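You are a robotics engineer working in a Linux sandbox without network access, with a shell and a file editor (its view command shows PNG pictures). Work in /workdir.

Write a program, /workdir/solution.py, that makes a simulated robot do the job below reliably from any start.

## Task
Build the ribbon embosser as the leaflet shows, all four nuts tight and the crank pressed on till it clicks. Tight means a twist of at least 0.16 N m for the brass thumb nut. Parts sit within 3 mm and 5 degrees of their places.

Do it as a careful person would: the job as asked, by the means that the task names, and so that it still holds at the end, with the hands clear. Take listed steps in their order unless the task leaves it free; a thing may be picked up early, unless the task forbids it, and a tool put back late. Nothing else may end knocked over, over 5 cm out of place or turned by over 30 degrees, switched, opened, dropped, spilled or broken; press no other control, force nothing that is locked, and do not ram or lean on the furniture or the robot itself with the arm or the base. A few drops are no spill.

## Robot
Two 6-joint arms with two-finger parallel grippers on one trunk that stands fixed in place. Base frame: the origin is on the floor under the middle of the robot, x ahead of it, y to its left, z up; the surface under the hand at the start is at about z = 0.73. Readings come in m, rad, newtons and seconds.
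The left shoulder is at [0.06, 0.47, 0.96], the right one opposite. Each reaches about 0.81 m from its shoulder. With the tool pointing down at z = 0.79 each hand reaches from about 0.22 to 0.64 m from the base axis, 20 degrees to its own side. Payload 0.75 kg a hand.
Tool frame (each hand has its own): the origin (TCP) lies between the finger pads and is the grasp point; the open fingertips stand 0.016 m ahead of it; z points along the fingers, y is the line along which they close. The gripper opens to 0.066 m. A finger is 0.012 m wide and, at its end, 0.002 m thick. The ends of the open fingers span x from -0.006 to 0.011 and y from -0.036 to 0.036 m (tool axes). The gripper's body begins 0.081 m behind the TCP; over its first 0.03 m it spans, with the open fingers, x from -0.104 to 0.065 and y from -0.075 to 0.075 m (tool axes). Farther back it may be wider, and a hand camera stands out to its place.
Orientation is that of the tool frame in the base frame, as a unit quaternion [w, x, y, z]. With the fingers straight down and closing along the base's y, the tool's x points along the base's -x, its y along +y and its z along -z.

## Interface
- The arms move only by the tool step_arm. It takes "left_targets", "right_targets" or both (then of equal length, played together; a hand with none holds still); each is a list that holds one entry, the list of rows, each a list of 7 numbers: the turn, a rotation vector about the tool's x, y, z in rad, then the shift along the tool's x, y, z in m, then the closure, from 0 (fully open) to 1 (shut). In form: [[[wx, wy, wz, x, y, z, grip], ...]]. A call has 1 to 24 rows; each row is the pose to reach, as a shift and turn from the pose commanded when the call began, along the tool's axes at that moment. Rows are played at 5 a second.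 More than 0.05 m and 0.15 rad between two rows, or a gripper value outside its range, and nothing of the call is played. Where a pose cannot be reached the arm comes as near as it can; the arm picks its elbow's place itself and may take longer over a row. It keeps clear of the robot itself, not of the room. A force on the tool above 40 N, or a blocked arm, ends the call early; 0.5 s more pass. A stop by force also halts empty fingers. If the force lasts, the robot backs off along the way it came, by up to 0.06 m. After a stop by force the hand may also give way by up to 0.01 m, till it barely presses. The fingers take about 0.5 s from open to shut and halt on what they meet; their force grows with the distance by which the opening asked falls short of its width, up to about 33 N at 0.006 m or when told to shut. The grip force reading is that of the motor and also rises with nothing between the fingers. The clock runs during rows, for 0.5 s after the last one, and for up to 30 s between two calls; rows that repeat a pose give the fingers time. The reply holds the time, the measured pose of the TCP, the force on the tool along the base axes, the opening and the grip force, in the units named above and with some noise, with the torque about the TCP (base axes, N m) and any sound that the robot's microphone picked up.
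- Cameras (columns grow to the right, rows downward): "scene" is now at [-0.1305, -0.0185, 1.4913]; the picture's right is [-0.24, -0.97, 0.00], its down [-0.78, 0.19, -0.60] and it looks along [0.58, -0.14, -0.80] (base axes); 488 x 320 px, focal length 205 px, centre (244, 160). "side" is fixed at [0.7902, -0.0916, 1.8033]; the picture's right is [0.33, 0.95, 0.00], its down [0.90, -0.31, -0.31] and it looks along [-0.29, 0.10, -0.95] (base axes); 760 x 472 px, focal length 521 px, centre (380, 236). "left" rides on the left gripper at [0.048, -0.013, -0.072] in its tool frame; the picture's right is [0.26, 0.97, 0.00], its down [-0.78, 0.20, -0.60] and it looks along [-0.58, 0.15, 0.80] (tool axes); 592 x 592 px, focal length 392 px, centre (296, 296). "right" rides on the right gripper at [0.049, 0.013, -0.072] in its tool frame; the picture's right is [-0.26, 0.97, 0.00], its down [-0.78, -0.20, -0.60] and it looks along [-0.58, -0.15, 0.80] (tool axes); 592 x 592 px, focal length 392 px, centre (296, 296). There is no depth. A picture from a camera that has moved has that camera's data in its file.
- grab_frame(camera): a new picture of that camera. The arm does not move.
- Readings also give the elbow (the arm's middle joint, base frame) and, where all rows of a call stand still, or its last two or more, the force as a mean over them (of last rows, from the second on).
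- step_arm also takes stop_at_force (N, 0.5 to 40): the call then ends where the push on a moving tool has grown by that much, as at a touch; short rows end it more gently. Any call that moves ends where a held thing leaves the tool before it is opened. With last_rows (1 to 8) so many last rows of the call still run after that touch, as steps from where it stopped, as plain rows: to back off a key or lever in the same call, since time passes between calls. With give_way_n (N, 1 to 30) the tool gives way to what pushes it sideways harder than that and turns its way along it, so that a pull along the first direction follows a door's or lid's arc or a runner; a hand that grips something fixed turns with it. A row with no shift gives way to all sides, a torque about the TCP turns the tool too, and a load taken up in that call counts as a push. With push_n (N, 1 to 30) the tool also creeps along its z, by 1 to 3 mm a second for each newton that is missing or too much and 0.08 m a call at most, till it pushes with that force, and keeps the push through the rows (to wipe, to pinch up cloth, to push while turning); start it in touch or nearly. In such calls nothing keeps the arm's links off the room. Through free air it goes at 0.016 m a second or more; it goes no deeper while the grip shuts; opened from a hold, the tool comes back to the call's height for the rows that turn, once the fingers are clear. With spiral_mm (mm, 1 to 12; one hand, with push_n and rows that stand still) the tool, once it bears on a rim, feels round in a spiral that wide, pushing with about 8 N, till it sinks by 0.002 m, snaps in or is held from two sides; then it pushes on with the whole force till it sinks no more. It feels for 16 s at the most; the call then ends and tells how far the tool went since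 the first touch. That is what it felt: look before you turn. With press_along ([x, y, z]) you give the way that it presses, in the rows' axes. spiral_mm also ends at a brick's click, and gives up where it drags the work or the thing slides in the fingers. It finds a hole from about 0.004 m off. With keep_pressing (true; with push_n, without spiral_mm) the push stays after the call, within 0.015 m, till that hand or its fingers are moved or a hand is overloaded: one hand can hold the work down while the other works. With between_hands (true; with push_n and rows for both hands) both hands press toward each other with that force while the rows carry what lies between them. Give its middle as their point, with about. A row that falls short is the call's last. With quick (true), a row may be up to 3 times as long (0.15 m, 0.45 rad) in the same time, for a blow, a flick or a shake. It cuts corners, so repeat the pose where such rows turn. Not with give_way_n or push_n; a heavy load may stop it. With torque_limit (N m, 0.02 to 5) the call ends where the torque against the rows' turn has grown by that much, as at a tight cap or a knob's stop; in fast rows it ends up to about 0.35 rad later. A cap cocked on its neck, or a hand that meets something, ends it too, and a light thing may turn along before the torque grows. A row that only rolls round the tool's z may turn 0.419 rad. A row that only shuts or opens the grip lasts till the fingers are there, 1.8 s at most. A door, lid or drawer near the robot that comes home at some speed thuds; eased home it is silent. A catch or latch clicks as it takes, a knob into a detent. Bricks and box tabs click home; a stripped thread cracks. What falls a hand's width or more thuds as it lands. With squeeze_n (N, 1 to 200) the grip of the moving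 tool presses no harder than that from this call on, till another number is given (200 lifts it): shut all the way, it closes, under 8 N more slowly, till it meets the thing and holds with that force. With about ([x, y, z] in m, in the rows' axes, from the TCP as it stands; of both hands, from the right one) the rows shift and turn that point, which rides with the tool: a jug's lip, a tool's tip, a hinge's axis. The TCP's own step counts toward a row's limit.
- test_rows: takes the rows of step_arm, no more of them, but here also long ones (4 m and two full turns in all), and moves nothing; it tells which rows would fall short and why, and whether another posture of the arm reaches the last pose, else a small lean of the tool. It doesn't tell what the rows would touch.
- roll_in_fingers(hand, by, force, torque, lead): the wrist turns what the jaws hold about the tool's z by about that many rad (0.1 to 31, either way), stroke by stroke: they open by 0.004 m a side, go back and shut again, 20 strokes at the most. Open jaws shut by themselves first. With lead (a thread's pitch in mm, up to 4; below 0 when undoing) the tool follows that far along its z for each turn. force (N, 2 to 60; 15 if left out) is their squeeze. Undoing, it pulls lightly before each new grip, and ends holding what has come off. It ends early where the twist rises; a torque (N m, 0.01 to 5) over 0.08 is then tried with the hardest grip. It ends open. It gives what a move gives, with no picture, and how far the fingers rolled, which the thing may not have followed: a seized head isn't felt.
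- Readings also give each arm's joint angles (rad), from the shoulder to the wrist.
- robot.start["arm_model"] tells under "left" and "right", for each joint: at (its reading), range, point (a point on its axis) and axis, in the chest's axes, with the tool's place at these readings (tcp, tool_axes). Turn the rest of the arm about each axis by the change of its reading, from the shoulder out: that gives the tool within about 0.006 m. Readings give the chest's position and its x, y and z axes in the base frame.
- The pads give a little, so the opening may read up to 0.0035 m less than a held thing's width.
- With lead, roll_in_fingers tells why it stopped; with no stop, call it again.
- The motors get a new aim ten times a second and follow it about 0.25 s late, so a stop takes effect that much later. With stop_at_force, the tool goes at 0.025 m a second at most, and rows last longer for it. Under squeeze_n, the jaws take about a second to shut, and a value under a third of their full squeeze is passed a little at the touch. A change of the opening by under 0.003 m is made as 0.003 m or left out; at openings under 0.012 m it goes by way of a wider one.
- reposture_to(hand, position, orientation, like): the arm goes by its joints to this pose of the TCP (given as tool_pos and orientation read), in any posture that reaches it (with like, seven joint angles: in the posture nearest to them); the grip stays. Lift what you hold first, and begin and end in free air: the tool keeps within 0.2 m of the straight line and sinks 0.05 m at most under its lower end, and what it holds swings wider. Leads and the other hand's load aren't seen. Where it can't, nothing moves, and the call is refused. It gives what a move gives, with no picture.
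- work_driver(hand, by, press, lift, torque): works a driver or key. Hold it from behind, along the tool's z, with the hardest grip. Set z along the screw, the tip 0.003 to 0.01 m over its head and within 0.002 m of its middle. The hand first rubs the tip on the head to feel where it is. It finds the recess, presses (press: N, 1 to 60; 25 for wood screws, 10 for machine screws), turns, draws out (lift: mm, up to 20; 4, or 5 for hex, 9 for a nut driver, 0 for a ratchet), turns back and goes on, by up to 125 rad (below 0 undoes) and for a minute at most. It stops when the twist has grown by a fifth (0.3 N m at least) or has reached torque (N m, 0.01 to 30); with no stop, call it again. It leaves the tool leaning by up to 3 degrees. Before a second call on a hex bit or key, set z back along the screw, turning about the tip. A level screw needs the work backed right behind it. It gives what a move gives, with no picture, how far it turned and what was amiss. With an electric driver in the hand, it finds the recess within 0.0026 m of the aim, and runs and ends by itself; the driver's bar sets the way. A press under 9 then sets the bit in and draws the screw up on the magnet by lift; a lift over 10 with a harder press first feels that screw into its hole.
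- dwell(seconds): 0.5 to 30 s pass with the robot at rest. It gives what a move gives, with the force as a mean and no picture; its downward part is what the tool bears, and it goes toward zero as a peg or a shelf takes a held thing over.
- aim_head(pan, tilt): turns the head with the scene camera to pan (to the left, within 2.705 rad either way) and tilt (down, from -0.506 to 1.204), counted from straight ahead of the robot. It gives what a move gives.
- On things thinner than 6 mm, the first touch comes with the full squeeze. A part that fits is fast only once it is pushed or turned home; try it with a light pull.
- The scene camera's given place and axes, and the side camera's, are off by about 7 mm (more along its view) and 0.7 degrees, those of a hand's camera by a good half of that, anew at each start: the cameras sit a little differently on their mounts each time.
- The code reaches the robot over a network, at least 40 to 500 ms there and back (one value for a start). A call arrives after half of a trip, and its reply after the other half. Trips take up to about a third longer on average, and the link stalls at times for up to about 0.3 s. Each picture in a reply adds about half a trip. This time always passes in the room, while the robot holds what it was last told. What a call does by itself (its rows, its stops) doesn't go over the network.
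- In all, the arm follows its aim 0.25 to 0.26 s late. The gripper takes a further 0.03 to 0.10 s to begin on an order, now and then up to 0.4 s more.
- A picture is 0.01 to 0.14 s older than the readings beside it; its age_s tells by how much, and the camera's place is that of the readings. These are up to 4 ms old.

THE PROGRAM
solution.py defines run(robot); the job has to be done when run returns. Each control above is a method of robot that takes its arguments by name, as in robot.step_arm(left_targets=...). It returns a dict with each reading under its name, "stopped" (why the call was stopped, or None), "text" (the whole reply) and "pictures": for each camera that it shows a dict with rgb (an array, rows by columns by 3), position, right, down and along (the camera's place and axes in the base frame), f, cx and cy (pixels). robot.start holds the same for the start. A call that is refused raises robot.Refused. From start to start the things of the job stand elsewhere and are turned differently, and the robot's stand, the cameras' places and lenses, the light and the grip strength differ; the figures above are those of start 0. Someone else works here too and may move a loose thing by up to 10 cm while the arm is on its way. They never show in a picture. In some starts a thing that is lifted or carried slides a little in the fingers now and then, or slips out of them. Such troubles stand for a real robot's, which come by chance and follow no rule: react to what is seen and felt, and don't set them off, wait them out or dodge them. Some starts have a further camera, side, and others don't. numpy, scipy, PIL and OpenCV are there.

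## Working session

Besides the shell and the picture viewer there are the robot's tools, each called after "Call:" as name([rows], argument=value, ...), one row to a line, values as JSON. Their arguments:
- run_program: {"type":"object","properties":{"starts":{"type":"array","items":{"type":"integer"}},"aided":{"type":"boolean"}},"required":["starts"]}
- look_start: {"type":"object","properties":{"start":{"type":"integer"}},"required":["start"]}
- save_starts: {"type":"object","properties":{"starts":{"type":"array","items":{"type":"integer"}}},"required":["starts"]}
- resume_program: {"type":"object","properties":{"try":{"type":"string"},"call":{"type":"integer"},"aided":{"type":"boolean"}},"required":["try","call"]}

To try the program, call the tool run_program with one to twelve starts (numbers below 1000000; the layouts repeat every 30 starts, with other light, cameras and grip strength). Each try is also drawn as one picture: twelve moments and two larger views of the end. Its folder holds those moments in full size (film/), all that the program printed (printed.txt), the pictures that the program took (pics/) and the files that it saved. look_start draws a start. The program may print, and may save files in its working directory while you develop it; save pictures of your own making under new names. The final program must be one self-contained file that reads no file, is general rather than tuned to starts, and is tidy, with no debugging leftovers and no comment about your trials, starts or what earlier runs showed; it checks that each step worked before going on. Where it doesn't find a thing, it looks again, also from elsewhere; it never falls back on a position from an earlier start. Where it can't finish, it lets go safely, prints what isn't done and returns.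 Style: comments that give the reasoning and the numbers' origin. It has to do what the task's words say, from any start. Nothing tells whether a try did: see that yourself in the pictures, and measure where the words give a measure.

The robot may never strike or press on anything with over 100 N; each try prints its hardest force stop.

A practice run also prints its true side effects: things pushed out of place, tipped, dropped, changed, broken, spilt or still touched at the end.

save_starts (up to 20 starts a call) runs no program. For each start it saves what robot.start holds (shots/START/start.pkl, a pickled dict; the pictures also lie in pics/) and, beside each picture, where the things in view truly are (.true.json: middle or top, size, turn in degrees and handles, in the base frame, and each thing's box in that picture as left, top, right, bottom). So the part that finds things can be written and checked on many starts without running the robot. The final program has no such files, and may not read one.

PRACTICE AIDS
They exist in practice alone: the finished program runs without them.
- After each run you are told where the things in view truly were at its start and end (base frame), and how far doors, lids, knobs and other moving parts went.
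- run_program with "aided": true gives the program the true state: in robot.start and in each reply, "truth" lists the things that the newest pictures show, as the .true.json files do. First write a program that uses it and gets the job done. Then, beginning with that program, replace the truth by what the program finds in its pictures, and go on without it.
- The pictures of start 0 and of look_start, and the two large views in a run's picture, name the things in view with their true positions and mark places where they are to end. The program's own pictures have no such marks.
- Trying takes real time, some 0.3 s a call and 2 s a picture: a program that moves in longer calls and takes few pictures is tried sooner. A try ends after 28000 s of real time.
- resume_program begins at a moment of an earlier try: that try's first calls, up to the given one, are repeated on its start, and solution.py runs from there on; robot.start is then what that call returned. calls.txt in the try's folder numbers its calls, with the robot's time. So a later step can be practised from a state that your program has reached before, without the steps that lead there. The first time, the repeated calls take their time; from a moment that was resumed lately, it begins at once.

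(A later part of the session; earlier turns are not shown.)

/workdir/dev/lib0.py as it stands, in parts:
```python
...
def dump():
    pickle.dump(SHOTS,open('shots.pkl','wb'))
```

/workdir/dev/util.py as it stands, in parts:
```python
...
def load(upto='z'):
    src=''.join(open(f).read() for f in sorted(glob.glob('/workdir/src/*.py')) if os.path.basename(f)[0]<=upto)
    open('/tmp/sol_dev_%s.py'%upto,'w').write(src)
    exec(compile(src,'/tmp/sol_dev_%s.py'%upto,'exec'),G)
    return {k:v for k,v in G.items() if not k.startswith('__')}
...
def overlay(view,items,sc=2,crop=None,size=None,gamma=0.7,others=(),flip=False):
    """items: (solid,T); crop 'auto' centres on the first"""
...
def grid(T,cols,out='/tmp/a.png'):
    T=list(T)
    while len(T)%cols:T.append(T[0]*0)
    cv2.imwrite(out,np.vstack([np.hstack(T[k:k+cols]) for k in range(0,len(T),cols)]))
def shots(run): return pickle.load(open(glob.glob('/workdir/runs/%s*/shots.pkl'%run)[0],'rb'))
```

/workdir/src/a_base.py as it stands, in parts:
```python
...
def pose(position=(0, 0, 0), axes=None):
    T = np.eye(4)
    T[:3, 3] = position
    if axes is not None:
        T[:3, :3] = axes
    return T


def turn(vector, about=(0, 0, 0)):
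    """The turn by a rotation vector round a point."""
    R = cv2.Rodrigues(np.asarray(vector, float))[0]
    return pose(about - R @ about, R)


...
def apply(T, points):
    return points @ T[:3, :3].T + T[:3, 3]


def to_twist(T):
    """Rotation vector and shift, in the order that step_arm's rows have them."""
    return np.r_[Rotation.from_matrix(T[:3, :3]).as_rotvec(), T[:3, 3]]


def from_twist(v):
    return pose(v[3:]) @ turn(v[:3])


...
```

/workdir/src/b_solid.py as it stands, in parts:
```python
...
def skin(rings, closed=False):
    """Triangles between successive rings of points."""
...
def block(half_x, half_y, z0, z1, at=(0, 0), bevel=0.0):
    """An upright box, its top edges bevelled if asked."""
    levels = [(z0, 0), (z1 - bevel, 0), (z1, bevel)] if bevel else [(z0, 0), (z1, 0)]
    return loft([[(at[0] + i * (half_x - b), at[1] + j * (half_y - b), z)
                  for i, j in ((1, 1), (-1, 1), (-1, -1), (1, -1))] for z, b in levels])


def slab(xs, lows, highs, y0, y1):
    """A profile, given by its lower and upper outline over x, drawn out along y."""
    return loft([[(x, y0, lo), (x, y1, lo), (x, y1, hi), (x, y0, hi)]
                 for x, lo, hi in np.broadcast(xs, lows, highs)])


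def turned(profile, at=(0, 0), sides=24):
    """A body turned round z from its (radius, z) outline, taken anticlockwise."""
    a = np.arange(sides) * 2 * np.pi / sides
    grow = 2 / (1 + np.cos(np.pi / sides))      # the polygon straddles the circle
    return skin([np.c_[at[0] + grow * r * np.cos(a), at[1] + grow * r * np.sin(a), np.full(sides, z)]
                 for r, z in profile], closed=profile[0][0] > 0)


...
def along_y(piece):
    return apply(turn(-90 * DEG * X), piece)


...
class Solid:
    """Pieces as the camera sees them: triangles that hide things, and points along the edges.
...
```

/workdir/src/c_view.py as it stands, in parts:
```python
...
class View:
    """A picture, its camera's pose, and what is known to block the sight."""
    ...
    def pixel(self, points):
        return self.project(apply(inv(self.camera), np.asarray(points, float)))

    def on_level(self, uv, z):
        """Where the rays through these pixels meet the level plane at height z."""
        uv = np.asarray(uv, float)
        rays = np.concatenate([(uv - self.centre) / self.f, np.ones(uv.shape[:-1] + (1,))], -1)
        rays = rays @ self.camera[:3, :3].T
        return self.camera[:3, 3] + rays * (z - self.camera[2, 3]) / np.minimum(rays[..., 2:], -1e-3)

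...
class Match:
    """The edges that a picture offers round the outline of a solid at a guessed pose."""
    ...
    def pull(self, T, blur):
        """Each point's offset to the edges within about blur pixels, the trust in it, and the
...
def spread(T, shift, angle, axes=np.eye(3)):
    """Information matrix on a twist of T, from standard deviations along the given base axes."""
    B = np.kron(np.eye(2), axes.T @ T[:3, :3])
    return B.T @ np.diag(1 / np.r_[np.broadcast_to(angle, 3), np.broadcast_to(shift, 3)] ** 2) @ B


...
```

```bash
cd /workdir; cat > dev/shapes.py <<'E'
from util import *
globals().update(load('c'))
from scipy.spatial import cKDTree
P=dict(bx=62,by=76,bh=10,bb=1.5,px0=9.5,px1=33,py=59,pt=8,ph=107,pb=1.,floor=20,sx=24,sr=3,sh=130,
 kx=45,kox=16,koy=20,kix=11,kiy=16,kh=22,kb=1.,
 mx0=-210,mx1=350,my0=-305,my1=305,
 cx=66,cw=3.5,cl=23,cy=80,ch=8,
 bw=9,bl=33,bt=11,hs=24,hr=3.6,
 fy=11.5,fx=14,fi=8.5,ix=9,gr=5.3,wh=14,wg=14,kh2=34,kg=34,uh=14,ug=0,pr=3,pgh=26,
 spr=8.5,sph=20,spi=3.4,spc=4.2,nr=12.5,nh=13,ni=3,
 dr=17,dl=32,cr=9,cl2=45,ar=5,al=77,al2=99,
 tx=24,ty=36,t0=40,t1=44,t2=50,ri=32,ox=10,oy=16,
 ur=11,ul=20,at=6,arr=10,arm=45,wr=11,wl=30,br=5)
def bearing(P,h,top,bottom):
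    out=[]
    for half,y0,y1 in ((P['fx'],-P['fy'],-P['fi']),(P['ix'],-P['fi'],P['fi']),(P['fx'],P['fi'],P['fy'])):
        r=P['gr'];d=(top-h) if top is not None else -bottom
        a0=np.arcsin(np.clip(d/r,0,0.95));a=np.linspace(np.pi-a0,a0,9)
        xs=np.r_[-half,r*np.cos(a),half];dep=np.r_[0,r*np.sin(a)-r*np.sin(a0),0]
        out.append(slab(xs,dep*(bottom is not None),h-dep*(top is not None),y0,y1))
    return out
def mk(name,P):
    g=P
    if name=='frame':
        L=[block(g['bx'],g['by'],0,g['bh'],bevel=g['bb'])]
        for j in (-1,1):
            L.append(block(g['px0'],g['pt'],g['bh'],g['floor'],(0,j*g['py'])))
            for i in (-1,1):
                L.append(block((g['px1']-g['px0'])/2,g['pt'],g['bh'],g['ph'],(i*(g['px0']+g['px1'])/2,j*g['py']),g['pb']))
                L.append(turned([(0,g['ph']),(g['sr'],g['ph']),(g['sr'],g['sh']-1),(g['sr']-1,g['sh']),(0,g['sh'])],(i*g['sx'],j*g['py']),12))
            L.append(skin([[(j*g['kx']+a*x,b*y,z) for a,b in ((1,1),(-1,1),(-1,-1),(1,-1))] for x,y,z in ((g['kix'],g['kiy'],g['bh']),(g['kox'],g['koy'],g['bh']),(g['kox'],g['koy'],g['kh']),(g['kix']+g['kb'],g['kiy']+g['kb'],g['kh']),(g['kix'],g['kiy'],g['kh']-g['kb']))],True))
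        return Solid(L,spacing=1.5)
    if name=='mat':
        return Solid([block((g['mx1']-g['mx0'])/2,(g['my1']-g['my0'])/2,-9,0,((g['mx0']+g['mx1'])/2,(g['my0']+g['my1'])/2))],spacing=3)
    if name=='cleats':
        return Solid([block(g['cw'],g['cl'],0,g['ch'],(i*g['cx'],0)) for i in (-1,1)]+[block(g['cl'],g['cw'],0,g['ch'],(0,i*g['cy'])) for i in (-1,1)])
    if name=='bar': return Solid([block(g['bw'],g['bl'],0,g['bt'])],[rod(g['hr'],0,g['bt'],(0,j*g['hs'])) for j in (-1,1)])
    if name=='white': return Solid(bearing(g,g['wh'],g['wg'],None))
    if name=='black': return Solid(bearing(g,g['kh2'],g['kg'],0))
    if name=='blue': return Solid(bearing(g,g['uh'],None,g['ug'])+[turned([(0,g['uh']),(g['pr'],g['uh']),(g['pr'],g['pgh']-1.2),(g['pr']-1.2,g['pgh']),(0,g['pgh'])],sides=16)])
    if name=='spring':
        c=g['spc']-g['spi'];return Solid([turned([(g['spc'],0),(g['spr'],0),(g['spr'],g['sph']),(g['spc'],g['sph']),(g['spi'],g['sph']-c),(g['spi'],c)])])
    if name=='nut': return Solid([turned([(g['ni'],0),(g['nr'],0),(g['nr'],g['nh']),(g['ni'],g['nh'])])])
    if name in('plain','brass'):
        e=g['al'] if name=='plain' else g['al2']
        return Solid([along_y(turned([(0,-e),(g['ar'],-e),(g['ar'],-g['cl2']),(g['cr'],-g['cl2']),(g['cr'],-g['dl']),(g['dr'],-g['dl']),(g['dr'],g['dl']),(g['cr'],g['dl']),(g['cr'],g['cl2']),(g['ar'],g['cl2']),(g['ar'],g['al']),(0,g['al'])]))])
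    if name=='table':
        return Solid([block(g['ox'],g['oy'],0,g['t0']),block(g['tx'],g['ty'],g['t0'],g['t1'])]+[block(g['tx'],(g['ty']-g['ri'])/2,g['t1'],g['t2'],(0,j*(g['ty']+g['ri'])/2)) for j in (-1,1)])
    if name=='crank':
        a=np.linspace(0,np.pi/2,7);r=g['arr']
        xs=np.r_[-r*np.cos(a),g['arm']+r*np.sin(a)];h=np.r_[r*np.sin(a),r*np.cos(a)]
        return Solid([along_y(turned([(g['br'],0),(g['ur'],0),(g['ur'],g['ul']),(g['br'],g['ul'])])),slab(xs,-h,h,-g['at'],0),
            along_y(turned([(0,-g['wl']),(g['wr']-2.5,-g['wl']),(g['wr'],-g['wl']+2.5),(g['wr'],-g['at']-1),(0,-g['at']-1)]))+[g['arm'],0,0]])
class Bundle:
    def __init__(s,views,objs,P,free,cam_sd=(0.006,0.05),mk=mk):
        s.views=views;s.objs=objs;s.P=P;s.free=free;s.cam_sd=cam_sd;s.mk=mk  # objs: dict(name,T,guess,prior,[only])
        s.P0=dict(P);s.psd=3.
    def solids(s): return {n:s.mk(n,s.P) for n in {o['name'] for o in s.objs}}
    def run(s,blurs,shape=True):
        free=s.free if shape else []
        nv,no,nf=len(s.views),len(s.objs),len(free);N=6*nv+6*no+nf
        for blur in blurs:
            So=s.solids();D={}
            for n,so in So.items():
                key=lambda q:np.c_[q.points*1e3,np.abs(q.tangents)*5,(q.face_a+q.face_b)*5]
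                D[n]=np.zeros((len(so.points),3,nf));D[n+'tree']=cKDTree(np.c_[so.points*1e3,so.tangents])
                used=set()
                class Rec(dict):
                    def __getitem__(q,k): used.add(k);return dict.__getitem__(q,k)
                if nf: s.mk(n,Rec(s.P))
                for k,f in enumerate(free):
                    if f not in used: continue
                    q=s.mk(n,dict(s.P,**{f:s.P[f]+0.01}))
                    dd,i=cKDTree(key(q)).query(key(so));d=q.points[i]-so.points
                    d-=so.tangents*(d*so.tangents).sum(1)[:,None];d/=0.01
                    d[np.linalg.norm(d,axis=1)>0.003]=0
                    D[n][:,:,k]=d
            H=np.zeros((N,N));b=np.zeros(N);s.stat={}
            for i,v in enumerate(s.views):
                for j,o in enumerate(s.objs):
                    if 'only' in o and i not in o['only']: continue
                    others=[(So[q['name']],q['T']) for q in s.objs if q is not o and q['name']!='mat' and ('only' not in q or i in q['only'])]
                    m=Match(v,So[o['name']],o['T'],others,2.5*blur+1)
                    if len(m.points)<8: continue
                    gap,trust,J=m.pull(o['T'],blur)
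                    s.stat[i,j]=(np.mean(trust*np.exp(-gap**2))/0.85,len(gap))
                    A=np.zeros((len(gap),N));A[:,6*nv+6*j:6*nv+6*j+6]=J
                    M=inv(v.camera)@o['T'];p=apply(M,m.points);sl=J[:,3:]@M[:3,:3].T
                    A[:,6*i:6*i+6]=-np.c_[np.cross(p,sl),sl]
                    if nf:
                        idx=D[o['name']+'tree'].query(np.c_[m.points*1e3,m.tangents])[1]
                        A[:,N-nf:]=np.einsum('ni,nik->nk',J[:,3:],D[o['name']][idx])
                    w=trust/max(1,blur)**2
                    H+=(A.T*w)@A;b+=A.T@(w*gap)
            for i,v in enumerate(s.views):
                k=slice(6*i,6*i+6);I=spread(v.given,*s.cam_sd);H[k,k]+=I;b[k]-=I@to_twist(inv(v.given)@v.camera)
            for j,o in enumerate(s.objs):
                k=slice(6*nv+6*j,6*nv+6*j+6);H[k,k]+=o['prior'];b[k]-=o['prior']@to_twist(inv(o['guess'])@o['T'])
            for k,f in enumerate(free):
                H[N-nf+k,N-nf+k]+=1/s.psd**2;b[N-nf+k]-=(s.P[f]-s.P0[f])/s.psd**2
            x=np.linalg.solve(H,b);s.sd=dict(zip(free,np.sqrt(np.diag(np.linalg.inv(H)))[N-nf:]))
            for i,v in enumerate(s.views): v.camera=v.camera@from_twist(x[6*i:6*i+6])
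            for j,o in enumerate(s.objs): o['T']=o['T']@from_twist(x[6*nv+6*j:6*nv+6*j+6])
            for k,f in enumerate(free): s.P[f]+=x[N-nf+k]
    def show(s): print(' '.join('%s=%.2f(%.2f)'%(f,s.P[f],s.sd.get(f,0)) for f in s.free))
def darkfingers(v):
    g=cv2.GaussianBlur(v.rgb.max(2),(0,0),1.5);m=(g<0.42*np.median(g[:200])).astype(np.uint8)
    n,l=cv2.connectedComponents(m);keep=set(l[-1])|set(l[300:,0])|set(l[300:,-1]);keep.discard(0)
    v.free=1-cv2.dilate(np.isin(l,list(keep)).astype(np.uint8),np.ones((7,7))).astype(np.float32)
NAMES={'white lower bearing':'white','black middle bearing':'black','blue upper bearing':'blue','red buffer spring':'spring','bridge bar':'bar','feed table':'table','black plain roller':'plain','brass pattern roller':'brass','brass thumb nut':'nut'}
def truth_obj(t):
    n=NAMES[t['name']];c=np.array(t['centre']);yaw=t['yaw']*DEG
    if n in('white','black','blue','table'): yaw+=np.pi/2
    if n=='plain': T=pose(c)
    elif n=='brass': T=pose(c+[0,0.011,0])
    else: T=pose([c[0],c[1],t['foot_top_z'][0]])@turn(yaw*Z)
    return dict(name=n,T=T,guess=T,prior=spread(T,[0.0004,0.0004,0.0001 if n not in('plain','brass') else 0.0004],[0.001,0.001,0.01]),tilt=t['tilt'])
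E
cat > /tmp/t.py <<'E'
import sys; sys.path.insert(0,'/workdir/dev')
from shapes import *
S=shots('006')+shots('007')[29:]
V=[View(s) for s in S]
fr=mk('frame',P);T=pose([0.456,-0.048,0.739])
for v in V:
    darkfingers(v)
    t=time.time();f=Fit([v],fr,T,spread(T,0.01,0.05),reach=30);v.camera=T@inv(f.pose)@v.camera
    print(f.score,f.count,time.time()-t)
grid([overlay(v,[(fr,T),(mk('mat',P),T),(mk('cleats',P),T)],1) for v in V],3)
pickle.dump([v.camera for v in V],open('/tmp/cams.pkl','wb'))
E
python3 /tmp/t.py
```

```text
0.3042487730651859 1501 0.12755894660949707
0.3325559621601266 1483 0.1270766258239746
0.2779920600853857 1619 0.13182401657104492
0.2649482033269585 1442 0.11705827713012695
0.2880729078196547 1796 0.1444549560546875
0.3148238708954167 1730 0.13386249542236328
0.3129926141095859 1794 0.13328218460083008
0.26873127553492865 1781 0.14155793190002441
0.285883953541014 1636 0.12405920028686523
```

View /tmp/a.png

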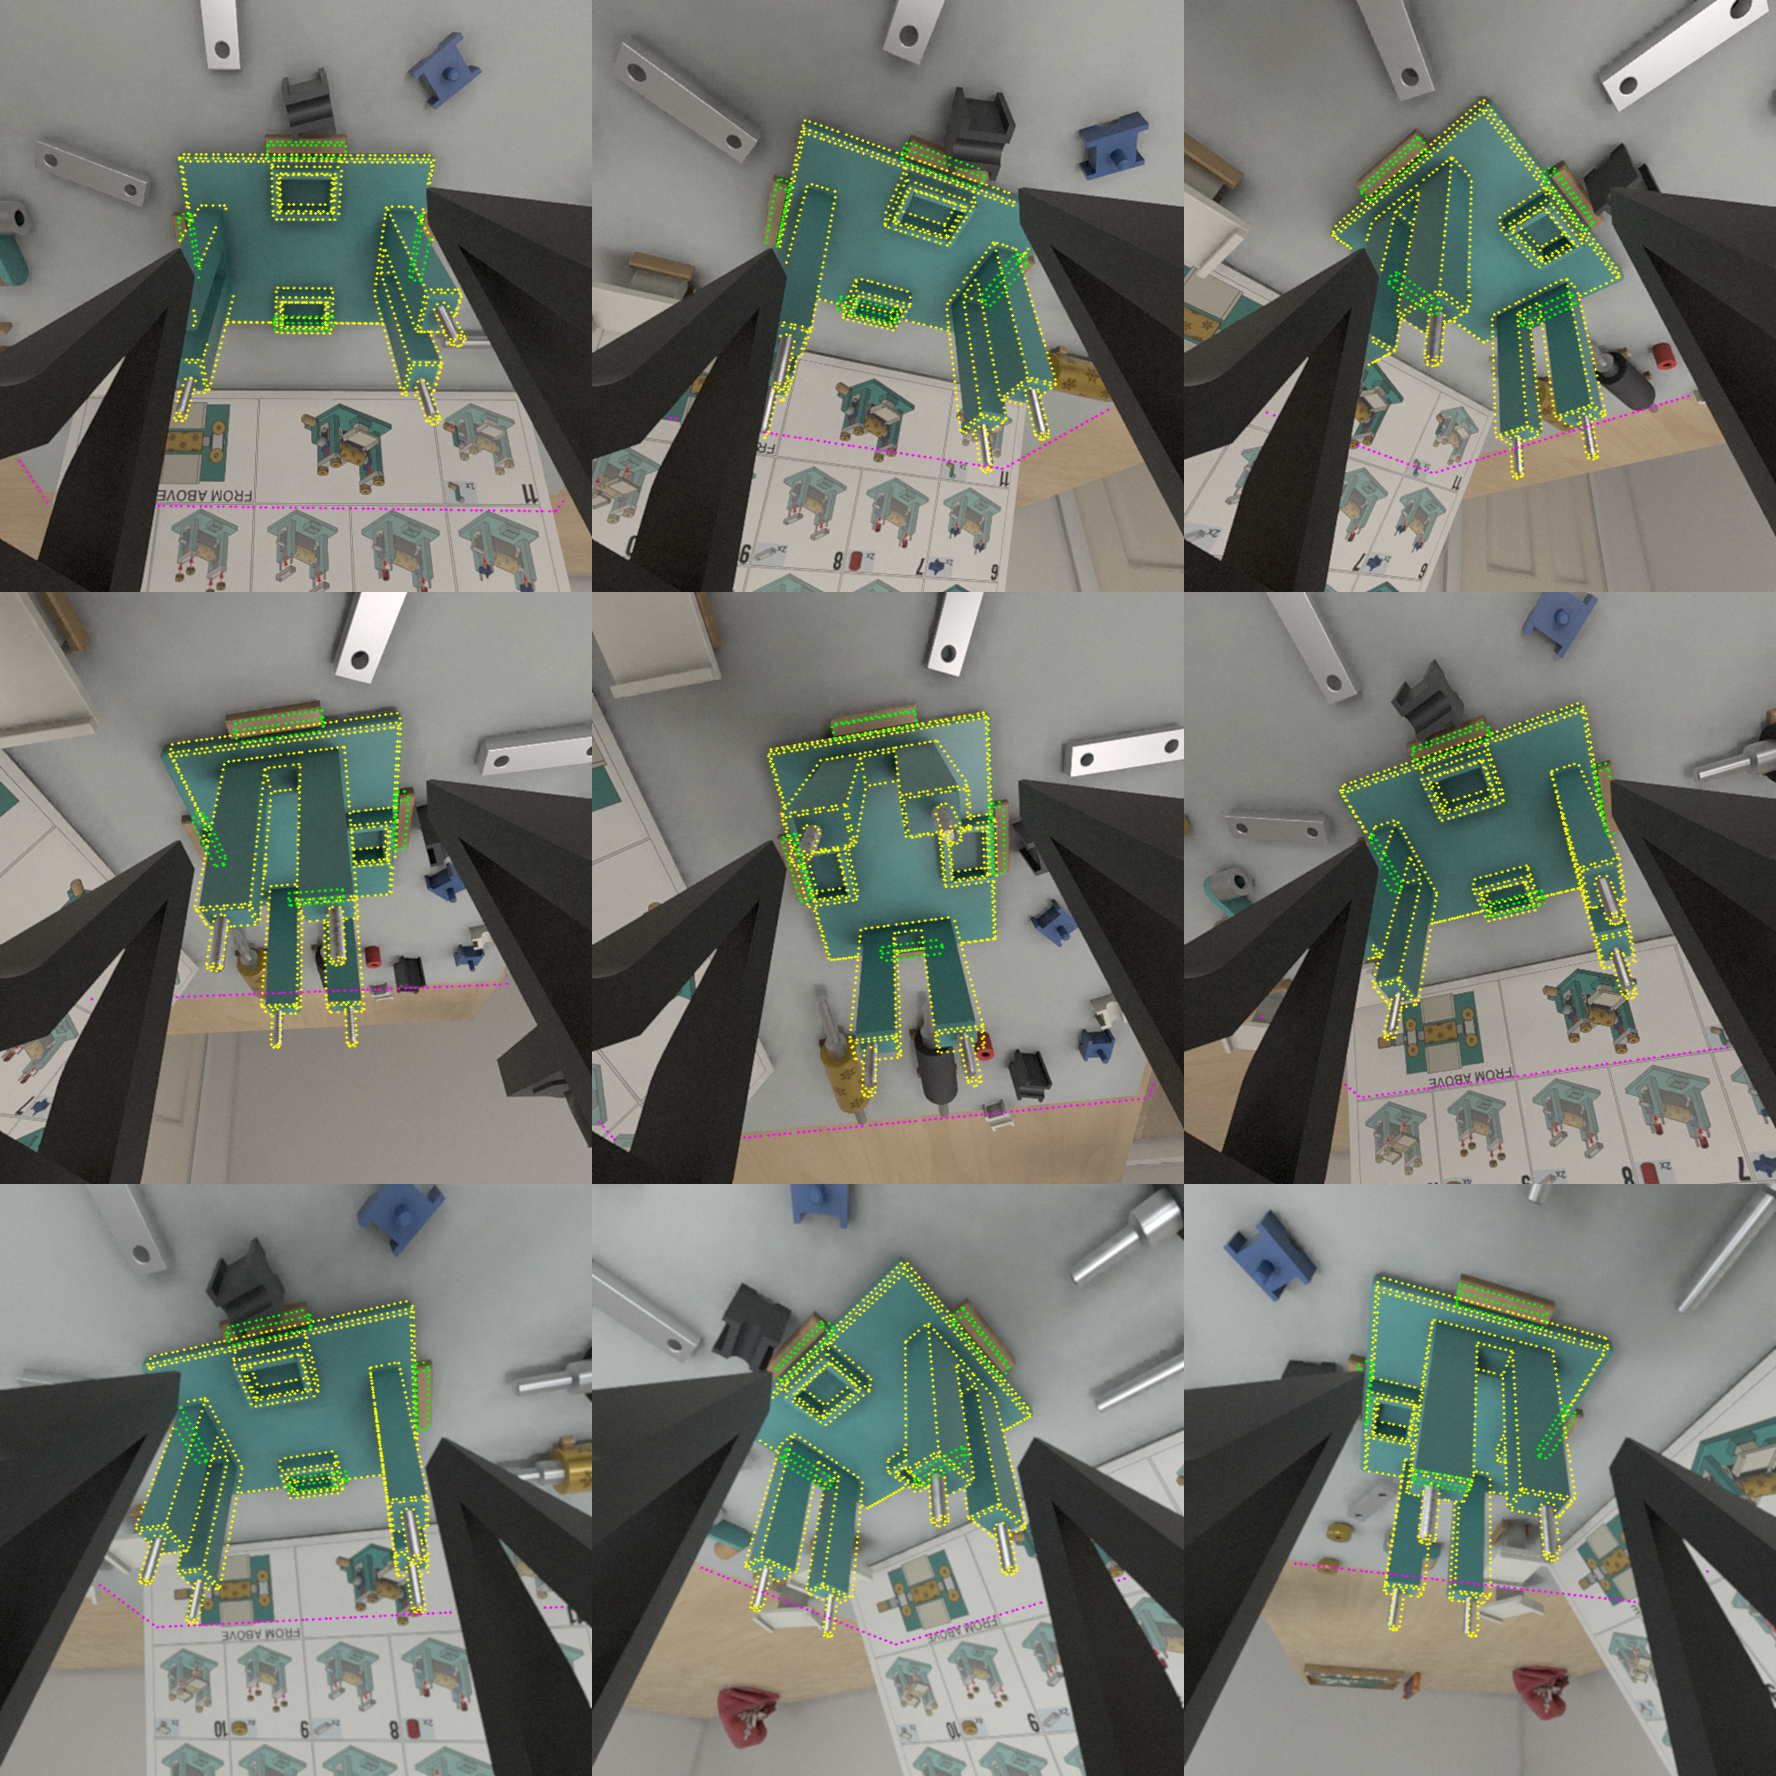

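```bash
cd /workdir; cat > /tmp/t.py <<'E'
import sys; sys.path.insert(0,'/workdir/dev')
from shapes import *
S=shots('006')+shots('007')[29:]+shots('007')[:29]
V=[View(s) for s in S]
cams=pickle.load(open('/tmp/cams.pkl','rb'))
for v in V: darkfingers(v)
for v,c in zip(V,cams): v.camera=c
tr=json.load(open('/workdir/shots/24/pics/000_side.true.json'))['things']
objs=[truth_obj(t) for t in tr]
T=pose([0.456,-0.048,0.739]);objs.append(dict(name='frame',T=T,guess=T,prior=spread(T,[0.005,0.005,0.0001],[0.0005,0.0005,0.01])))
objs.append(dict(name='cleats',T=T,guess=T,prior=spread(T,[0.005,0.005,0.0001],[0.0005,0.0005,0.001])))
objs.append(dict(name='mat',T=T,guess=T,prior=spread(T,1e-5,1e-5)))
P.update(mx0=-205,my0=-308,my1=312)
B=Bundle(V,objs,P,[])
for o in objs: o['keep']=o['prior'];o['prior']=o['prior']*1e4
B.run([14,14,12,12,10,10,8,8,6,6,4,4,3,3],False)
for o in objs: o['prior']=o['keep']
So=B.solids()
grid([overlay(v,[(So[o['name']],o['T']) for o in objs],0.6) for v in V[9:]],6)
pickle.dump(([v.camera for v in V],objs,P),open('/tmp/b1.pkl','wb'))
E
time python3 /tmp/t.py
```

```text
real	0m42.838s
user	1m21.712s
sys	0m0.611s
```

View /tmp/a.png

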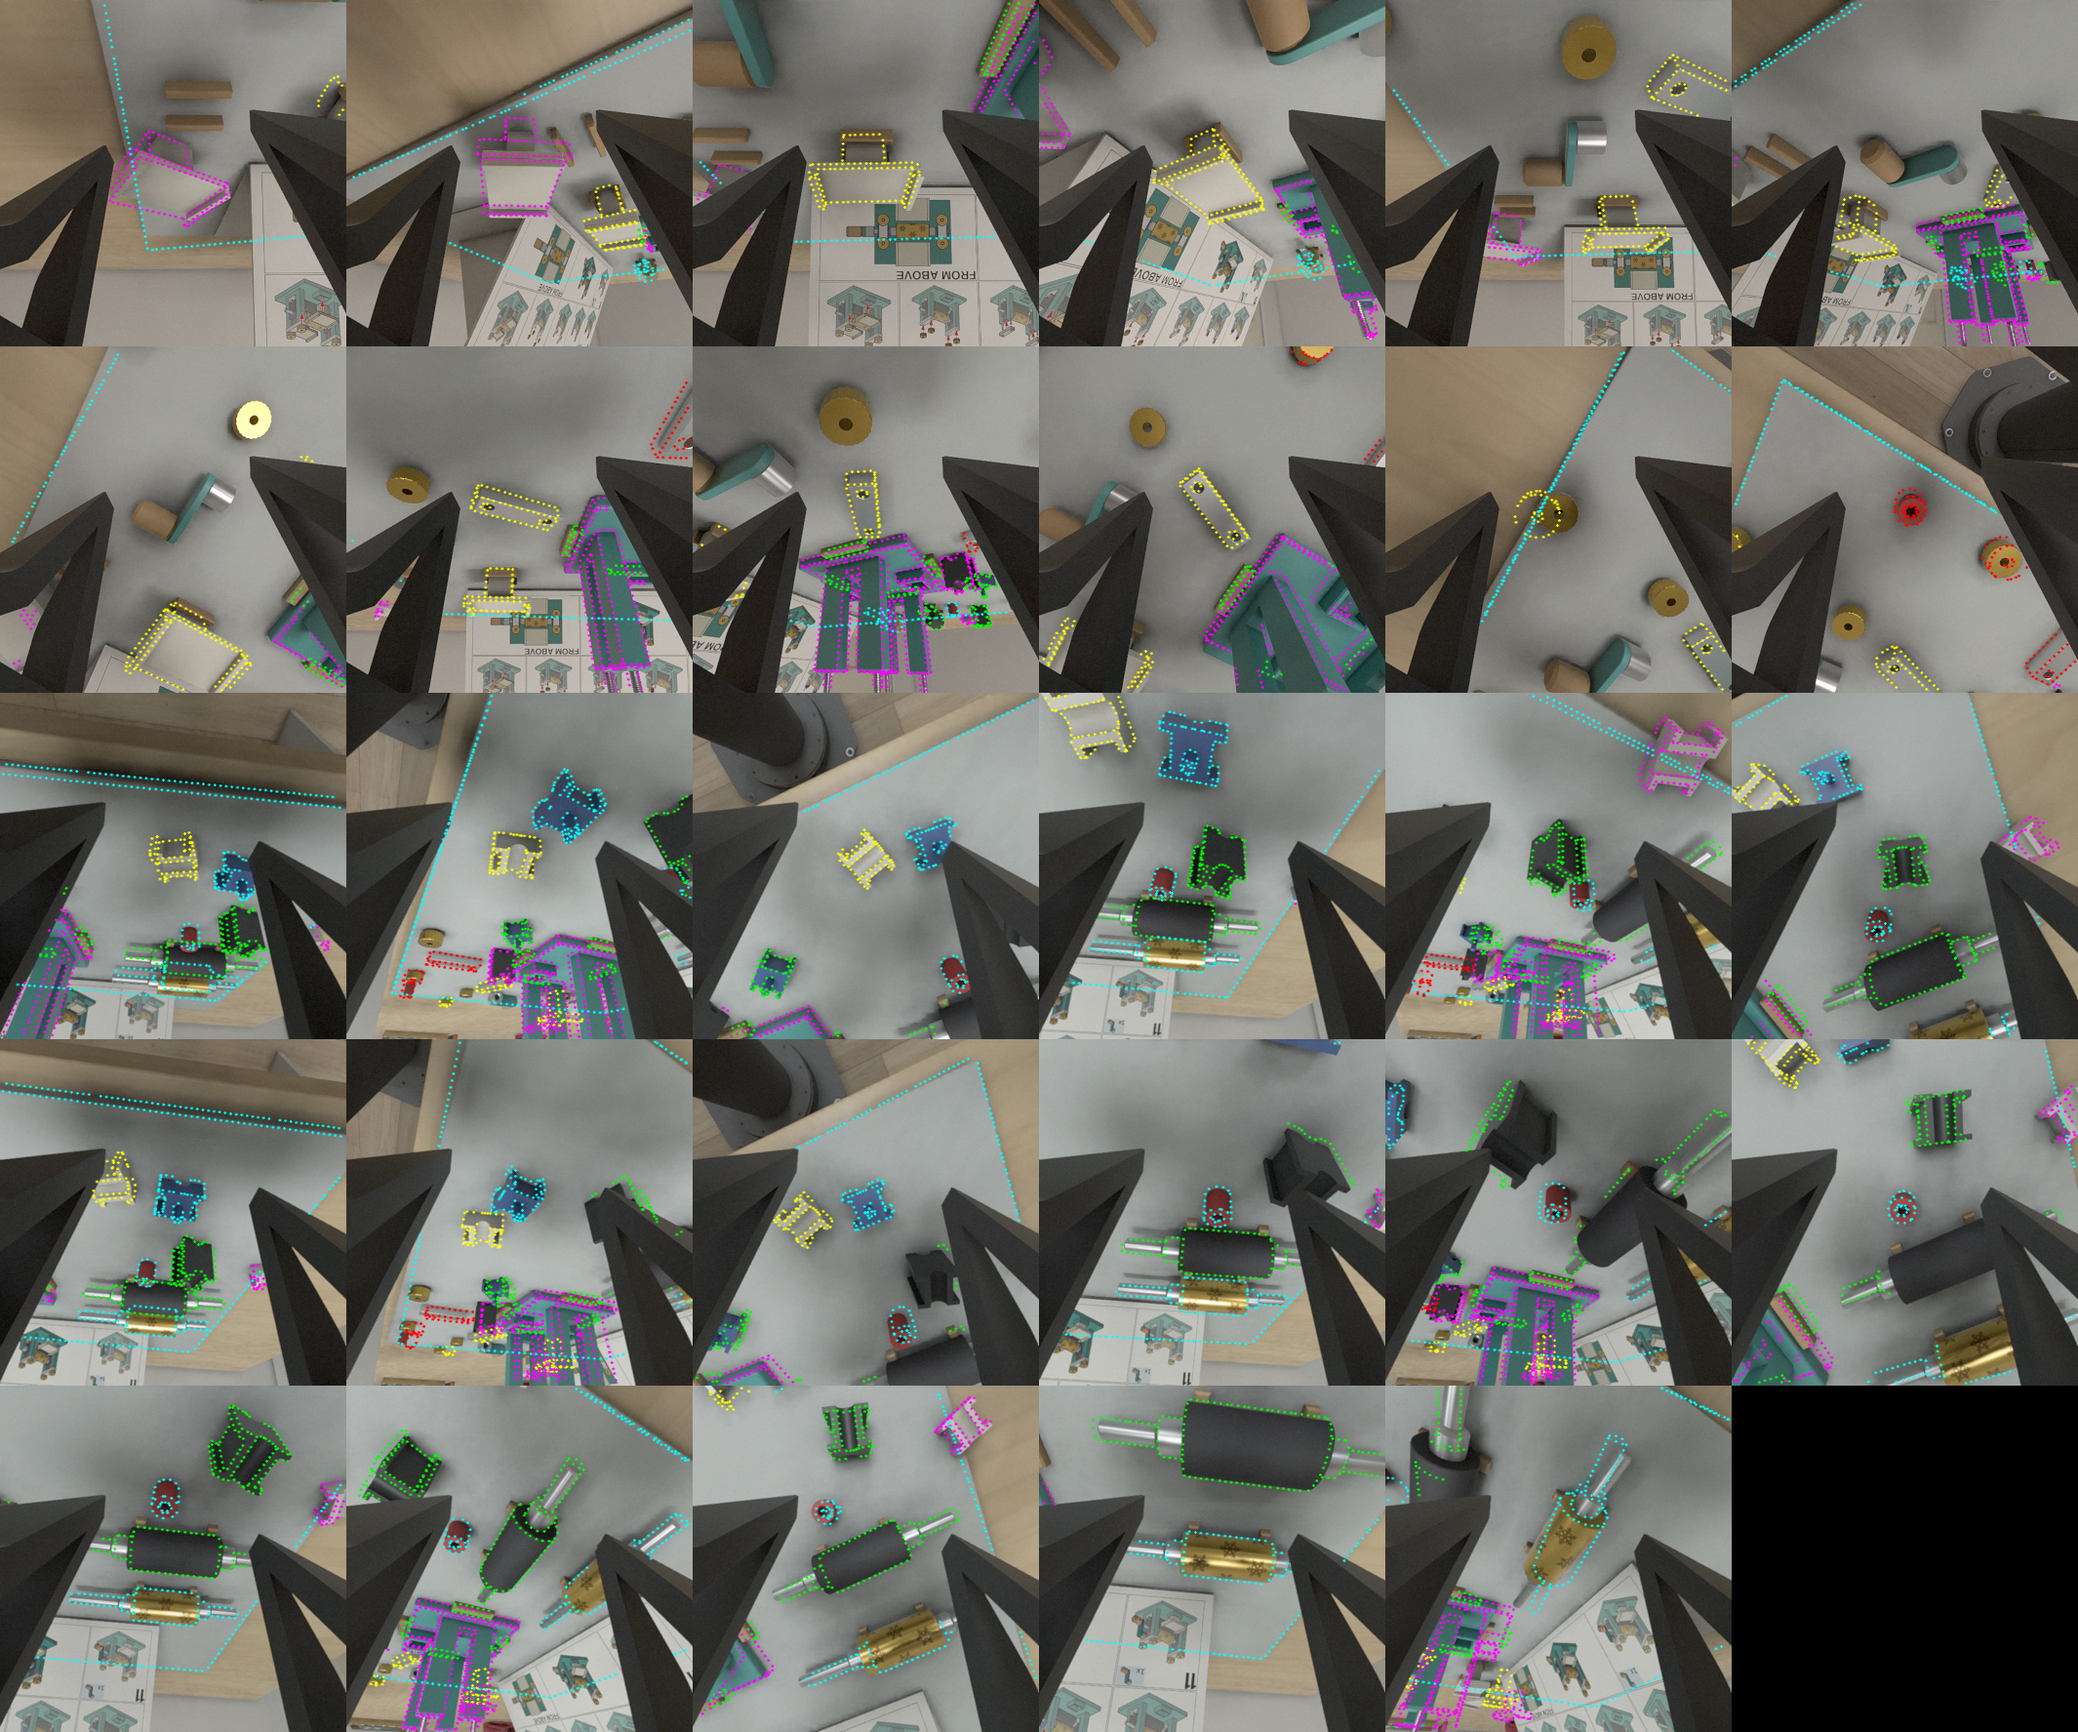

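```bash
cd /workdir; export OMP_NUM_THREADS=1 OPENBLAS_NUM_THREADS=1; cat > /tmp/t.py <<'E'
import sys; sys.path.insert(0,'/workdir/dev')
from shapes import *
S=shots('006')+shots('007')[29:]+shots('007')[:29]
V=[View(s) for s in S]
cams,objs,P=pickle.load(open('/tmp/b1.pkl','rb'))
for v,c in zip(V,cams): v.camera=c;darkfingers(v)
for i in (9,10,19): # reseed from a neighbour's correction
    k={9:11,10:12,19:20}[i];V[i].camera=V[k].camera@inv(V[k].given)@V[i].given
objs=[o for o in objs if o['name']!='mat']
np.set_printoptions(precision=4)
v=V[15];print(v.on_level([[426,124],[371,224],[263,284]],0.751), V[13].on_level([[343,236],[270,296],[341,85]],0.751))
def add(n,p,sd=0.004,R=np.eye(4)):
    T=pose(p)@R;objs.append(dict(name=n,T=T,guess=T,prior=spread(T,[sd,sd,0.0001 if n=='nut' else 0.001],[0.001 if n=='nut' else 0.03]*2+[0.05])))
add('nut',[0.269,-0.033,0.739],0.0004)
q=v.on_level([426,124],0.752);add('nut',[q[0],q[1],0.739])
q=V[13].on_level([343,236],0.750);add('crank',[q[0],q[1]-0.011,0.750])
B=Bundle(V,objs,P,[])
B.run([12,10,10,8,8,6,6,5,5],False)
B.free=[k for k in P if k[0]!='m' and k not in('bb','pb','kb')]
B.run([4,4,3,3,3,2,2,2,1.5,1.5,1.2,1,1,1]);B.show()
pickle.dump(([v.camera for v in V],objs,P),open('/tmp/b2.pkl','wb'))
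for i,v in enumerate(V):
    st=[x for k,x in B.stat.items() if k[0]==i];d=to_twist(inv(v.given)@v.camera)
    print(i,S[i]['arm'],'%.2f'%(sum(a*b for a,b in st)/sum(b for a,b in st)),(d[:3]/DEG).round(1),(d[3:]*1e3).round(1),end=' | ' if i%2==0 else '\n')
print()
for o in objs[-5:]: print(o['name'],to_twist(o['T']))
E
time python3 /tmp/t.py
```

```text
[[ 0.3887 -0.2633  0.751 ]
 [ 0.4314 -0.2576  0.751 ]
 [ 0.4773 -0.2805  0.751 ]] [[ 0.4284 -0.2492  0.751 ]
 [ 0.4689 -0.2784  0.751 ]
 [ 0.3718 -0.2554  0.751 ]]
bx=65.27(0.03) by=81.36(0.04) bh=10.58(0.04) px0=10.00(0.02) px1=31.81(0.02) py=61.96(0.03) pt=8.00(0.01) ph=106.86(0.06) floor=24.73(0.07) sx=24.30(0.02) sr=0.91(0.02) sh=131.93(0.08) kx=45.98(0.03) kox=16.23(0.03) koy=20.03(0.03) kix=15.30(0.02) kiy=18.57(0.03) kh=23.87(0.04) cx=66.37(0.12) cw=4.64(0.12) cl=29.99(0.11) cy=79.66(0.25) ch=5.88(0.08) bw=8.76(0.01) bl=32.85(0.03) bt=10.34(0.04) hs=24.04(0.04) hr=3.77(0.02) fy=11.70(0.01) fx=13.93(0.01) fi=8.63(0.01) ix=9.46(0.01) gr=5.38(0.01) wh=13.82(0.05) wg=13.64(0.08) kh2=34.02(0.05) kg=34.00(3.00) uh=13.61(0.05) ug=0.00(3.00) pr=2.87(0.02) pgh=25.71(0.07) spr=8.34(0.02) sph=19.05(0.07) spi=3.35(0.03) spc=3.51(0.03) nr=12.22(0.03) nh=13.07(0.08) ni=3.16(0.05) dr=16.77(0.02) dl=34.80(0.03) cr=8.95(0.03) cl2=47.08(0.04) ar=4.94(0.01) al=76.48(0.06) al2=98.29(0.13) tx=23.87(0.04) ty=33.68(0.03) t0=37.07(0.08) t1=42.16(0.08) t2=47.88(0.08) ri=33.69(0.03) ox=10.05(0.06) oy=15.50(0.06) ur=10.96(0.03) ul=18.22(0.06) at=5.42(0.03) arr=10.66(0.03) arm=42.00(0.06) wr=11.00(0.03) wl=38.89(0.07) br=5.35(0.15)
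0 right 0.54 [-0.5  0.2 -0.9] [-4.2  0.  -3.5] | 1 right 0.56 [-0.3  0.4 -1.1] [-5.3 -0.7 -4.4]
2 right 0.57 [ 0.1  0.8 -0.8] [-5.6 -1.1 -4.7] | 3 right 0.56 [ 0.2  0.9 -0.6] [-3.8 -1.7 -4.6]
4 right 0.51 [ 0.1  0.6 -0.6] [-5.1 -0.9 -4.2] | 5 right 0.53 [-0.9  0.2 -0.9] [-2.6 -0.6 -3.2]
6 left 0.54 [-0.3  3.7 -5.3] [-9.7 -2.4  1.4] | 7 left 0.53 [-0.4  3.9 -5.1] [-9.6 -2.3  2. ]
8 left 0.49 [-0.3  4.3 -4.9] [-9.7 -2.6  2.3] | 9 right 0.60 [ 0.1  0.5 -1.1] [-1.1 -0.3 -5.6]
10 right 0.69 [-0.   1.1 -0.7] [-3.1 -0.3 -2.9] | 11 right 0.52 [ 0.2  0.4 -1. ] [-3.   0.2 -5.2]
12 right 0.54 [ 0.2  1.  -0.4] [-3.5 -1.2 -5.4] | 13 right 0.54 [-0.4  0.7 -1. ] [-4.2 -1.2 -5.2]
14 right 0.60 [ 0.2  1.1 -0.5] [-2.7 -0.5 -5.5] | 15 right 0.33 [-0.4  2.3 -1.8] [-11.1   4.4   8.2]
16 right 0.48 [-0.4  1.  -1. ] [-6.5 -0.4 -5.7] | 17 right 0.56 [ 0.1  1.1 -0.6] [-4.2 -1.4 -5.7]
18 right 0.49 [-0.   0.8 -0.8] [-6.5  0.6 -5.8] | 19 right 0.57 [-0.1  0.4 -1. ] [-3.8 -0.6 -5.8]
20 right 0.65 [-0.1  0.2 -1.1] [-5.3 -0.2 -5.5] | 21 left 0.61 [ 0.1  3.3 -5.4] [-8.9 -2.7  0.2]
22 left 0.63 [-0.3  4.1 -4.9] [-10.4  -2.    2. ] | 23 left 0.67 [-0.6  3.9 -5.1] [-9.3 -3.   3.3]
24 left 0.69 [-0.   3.5 -5.3] [-9.2 -2.6  1. ] | 25 left 0.63 [-0.1  4.2 -4.8] [-9.9 -1.9  2.1]
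26 left 0.34 [-3.2  2.9 -5.5] [ -7.3 -10.9   4.1] | 27 left 0.64 [ 0.1  3.3 -5.5] [-8.7 -2.4  0.6]
28 left 0.62 [-0.3  4.1 -4.9] [-10.3  -2.3   1.9] | 29 left 0.71 [-0.5  4.  -5.1] [-9.4 -2.8  3.3]
30 left 0.69 [-0.1  3.5 -5.3] [-9.4 -2.7  1. ] | 31 left 0.56 [-0.1  4.2 -4.9] [-10.2  -2.2   2.1]
32 left 0.22 [-1.3 -0.8 -6. ] [ 4.  -4.3 -3.1] | 33 left 0.77 [-0.2  3.5 -5.3] [-9.3 -2.7  1.4]
34 left 0.58 [-0.1  4.3 -4.8] [-10.   -2.1   2. ] | 35 left 0.68 [-0.4  4.1 -5.1] [-9.6 -2.3  3.6]
36 left 0.74 [-0.2  3.8 -5.2] [-9.7 -2.7  1.6] | 37 left 0.10 [ 3.1 -0.9 -0.5] [ 1.8  8.4 -4.7]

frame [ 0.0001  0.0005  0.0001  0.457  -0.0498  0.7395]
cleats [ 0.001  -0.0003  0.0004  0.4619 -0.0554  0.7387]
nut [ 0.0003  0.      0.0019  0.2693 -0.0328  0.7389]
nut [ 0.0001  0.0002  0.0464  0.387  -0.2593  0.7392]
crank [ 0.0029  0.006   0.0001  0.4318 -0.2581  0.7492]
real	1m35.757s
user	1m35.415s
sys	0m0.636s
```

```bash
cd /workdir; export OMP_NUM_THREADS=1 OPENBLAS_NUM_THREADS=1; cat > /tmp/t2.py <<'E'
import sys; sys.path.insert(0,'/workdir/dev')
from shapes import *
S=shots('006')+shots('007')[29:]+shots('007')[:29]
V=[View(s) for s in S]
cams,objs,P=pickle.load(open('/tmp/b2.pkl','rb'))
for v,c in zip(V,cams): v.camera=c;darkfingers(v)
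P.update(sr=3)
So={o['name']:mk(o['name'],P) for o in objs}
fr=[o for o in objs if o['name']=='frame'][0]['T']
def at(i,p,h,items):
    u=V[i].pixel(apply(fr,np.array(p)*MM)).astype(int)
    return overlay(V[i],items,crop=(u[0]-h,u[1]-h,u[0]+h,u[1]+h),size=400,flip=True)
F=[(So['frame'],fr)]
T=[]
for it in ([],F):
    T+=[at(8,[-22,62,115],55,it),at(3,[-22,-62,115],55,it),at(0,[-46,0,20],45,it),at(17,[-46,0,20],45,it)]
tb=[o for o in objs if o['name']=='table'];cr=objs[-1]
T+=[overlay(V[10],[(So['table'],tb[1]['T'])],crop='auto',size=400,flip=True),overlay(V[11],[(So['table'],tb[0]['T'])],crop='auto',size=400,flip=True),overlay(V[13],[(So['crank'],cr['T'])],crop='auto',size=400,flip=True),overlay(V[14],[(So['crank'],cr['T'])],crop='auto',size=400,flip=True)]
grid(T,4)
E
time python3 /tmp/t2.py
```

```text
real	0m1.853s
user	0m1.427s
sys	0m0.433s
```

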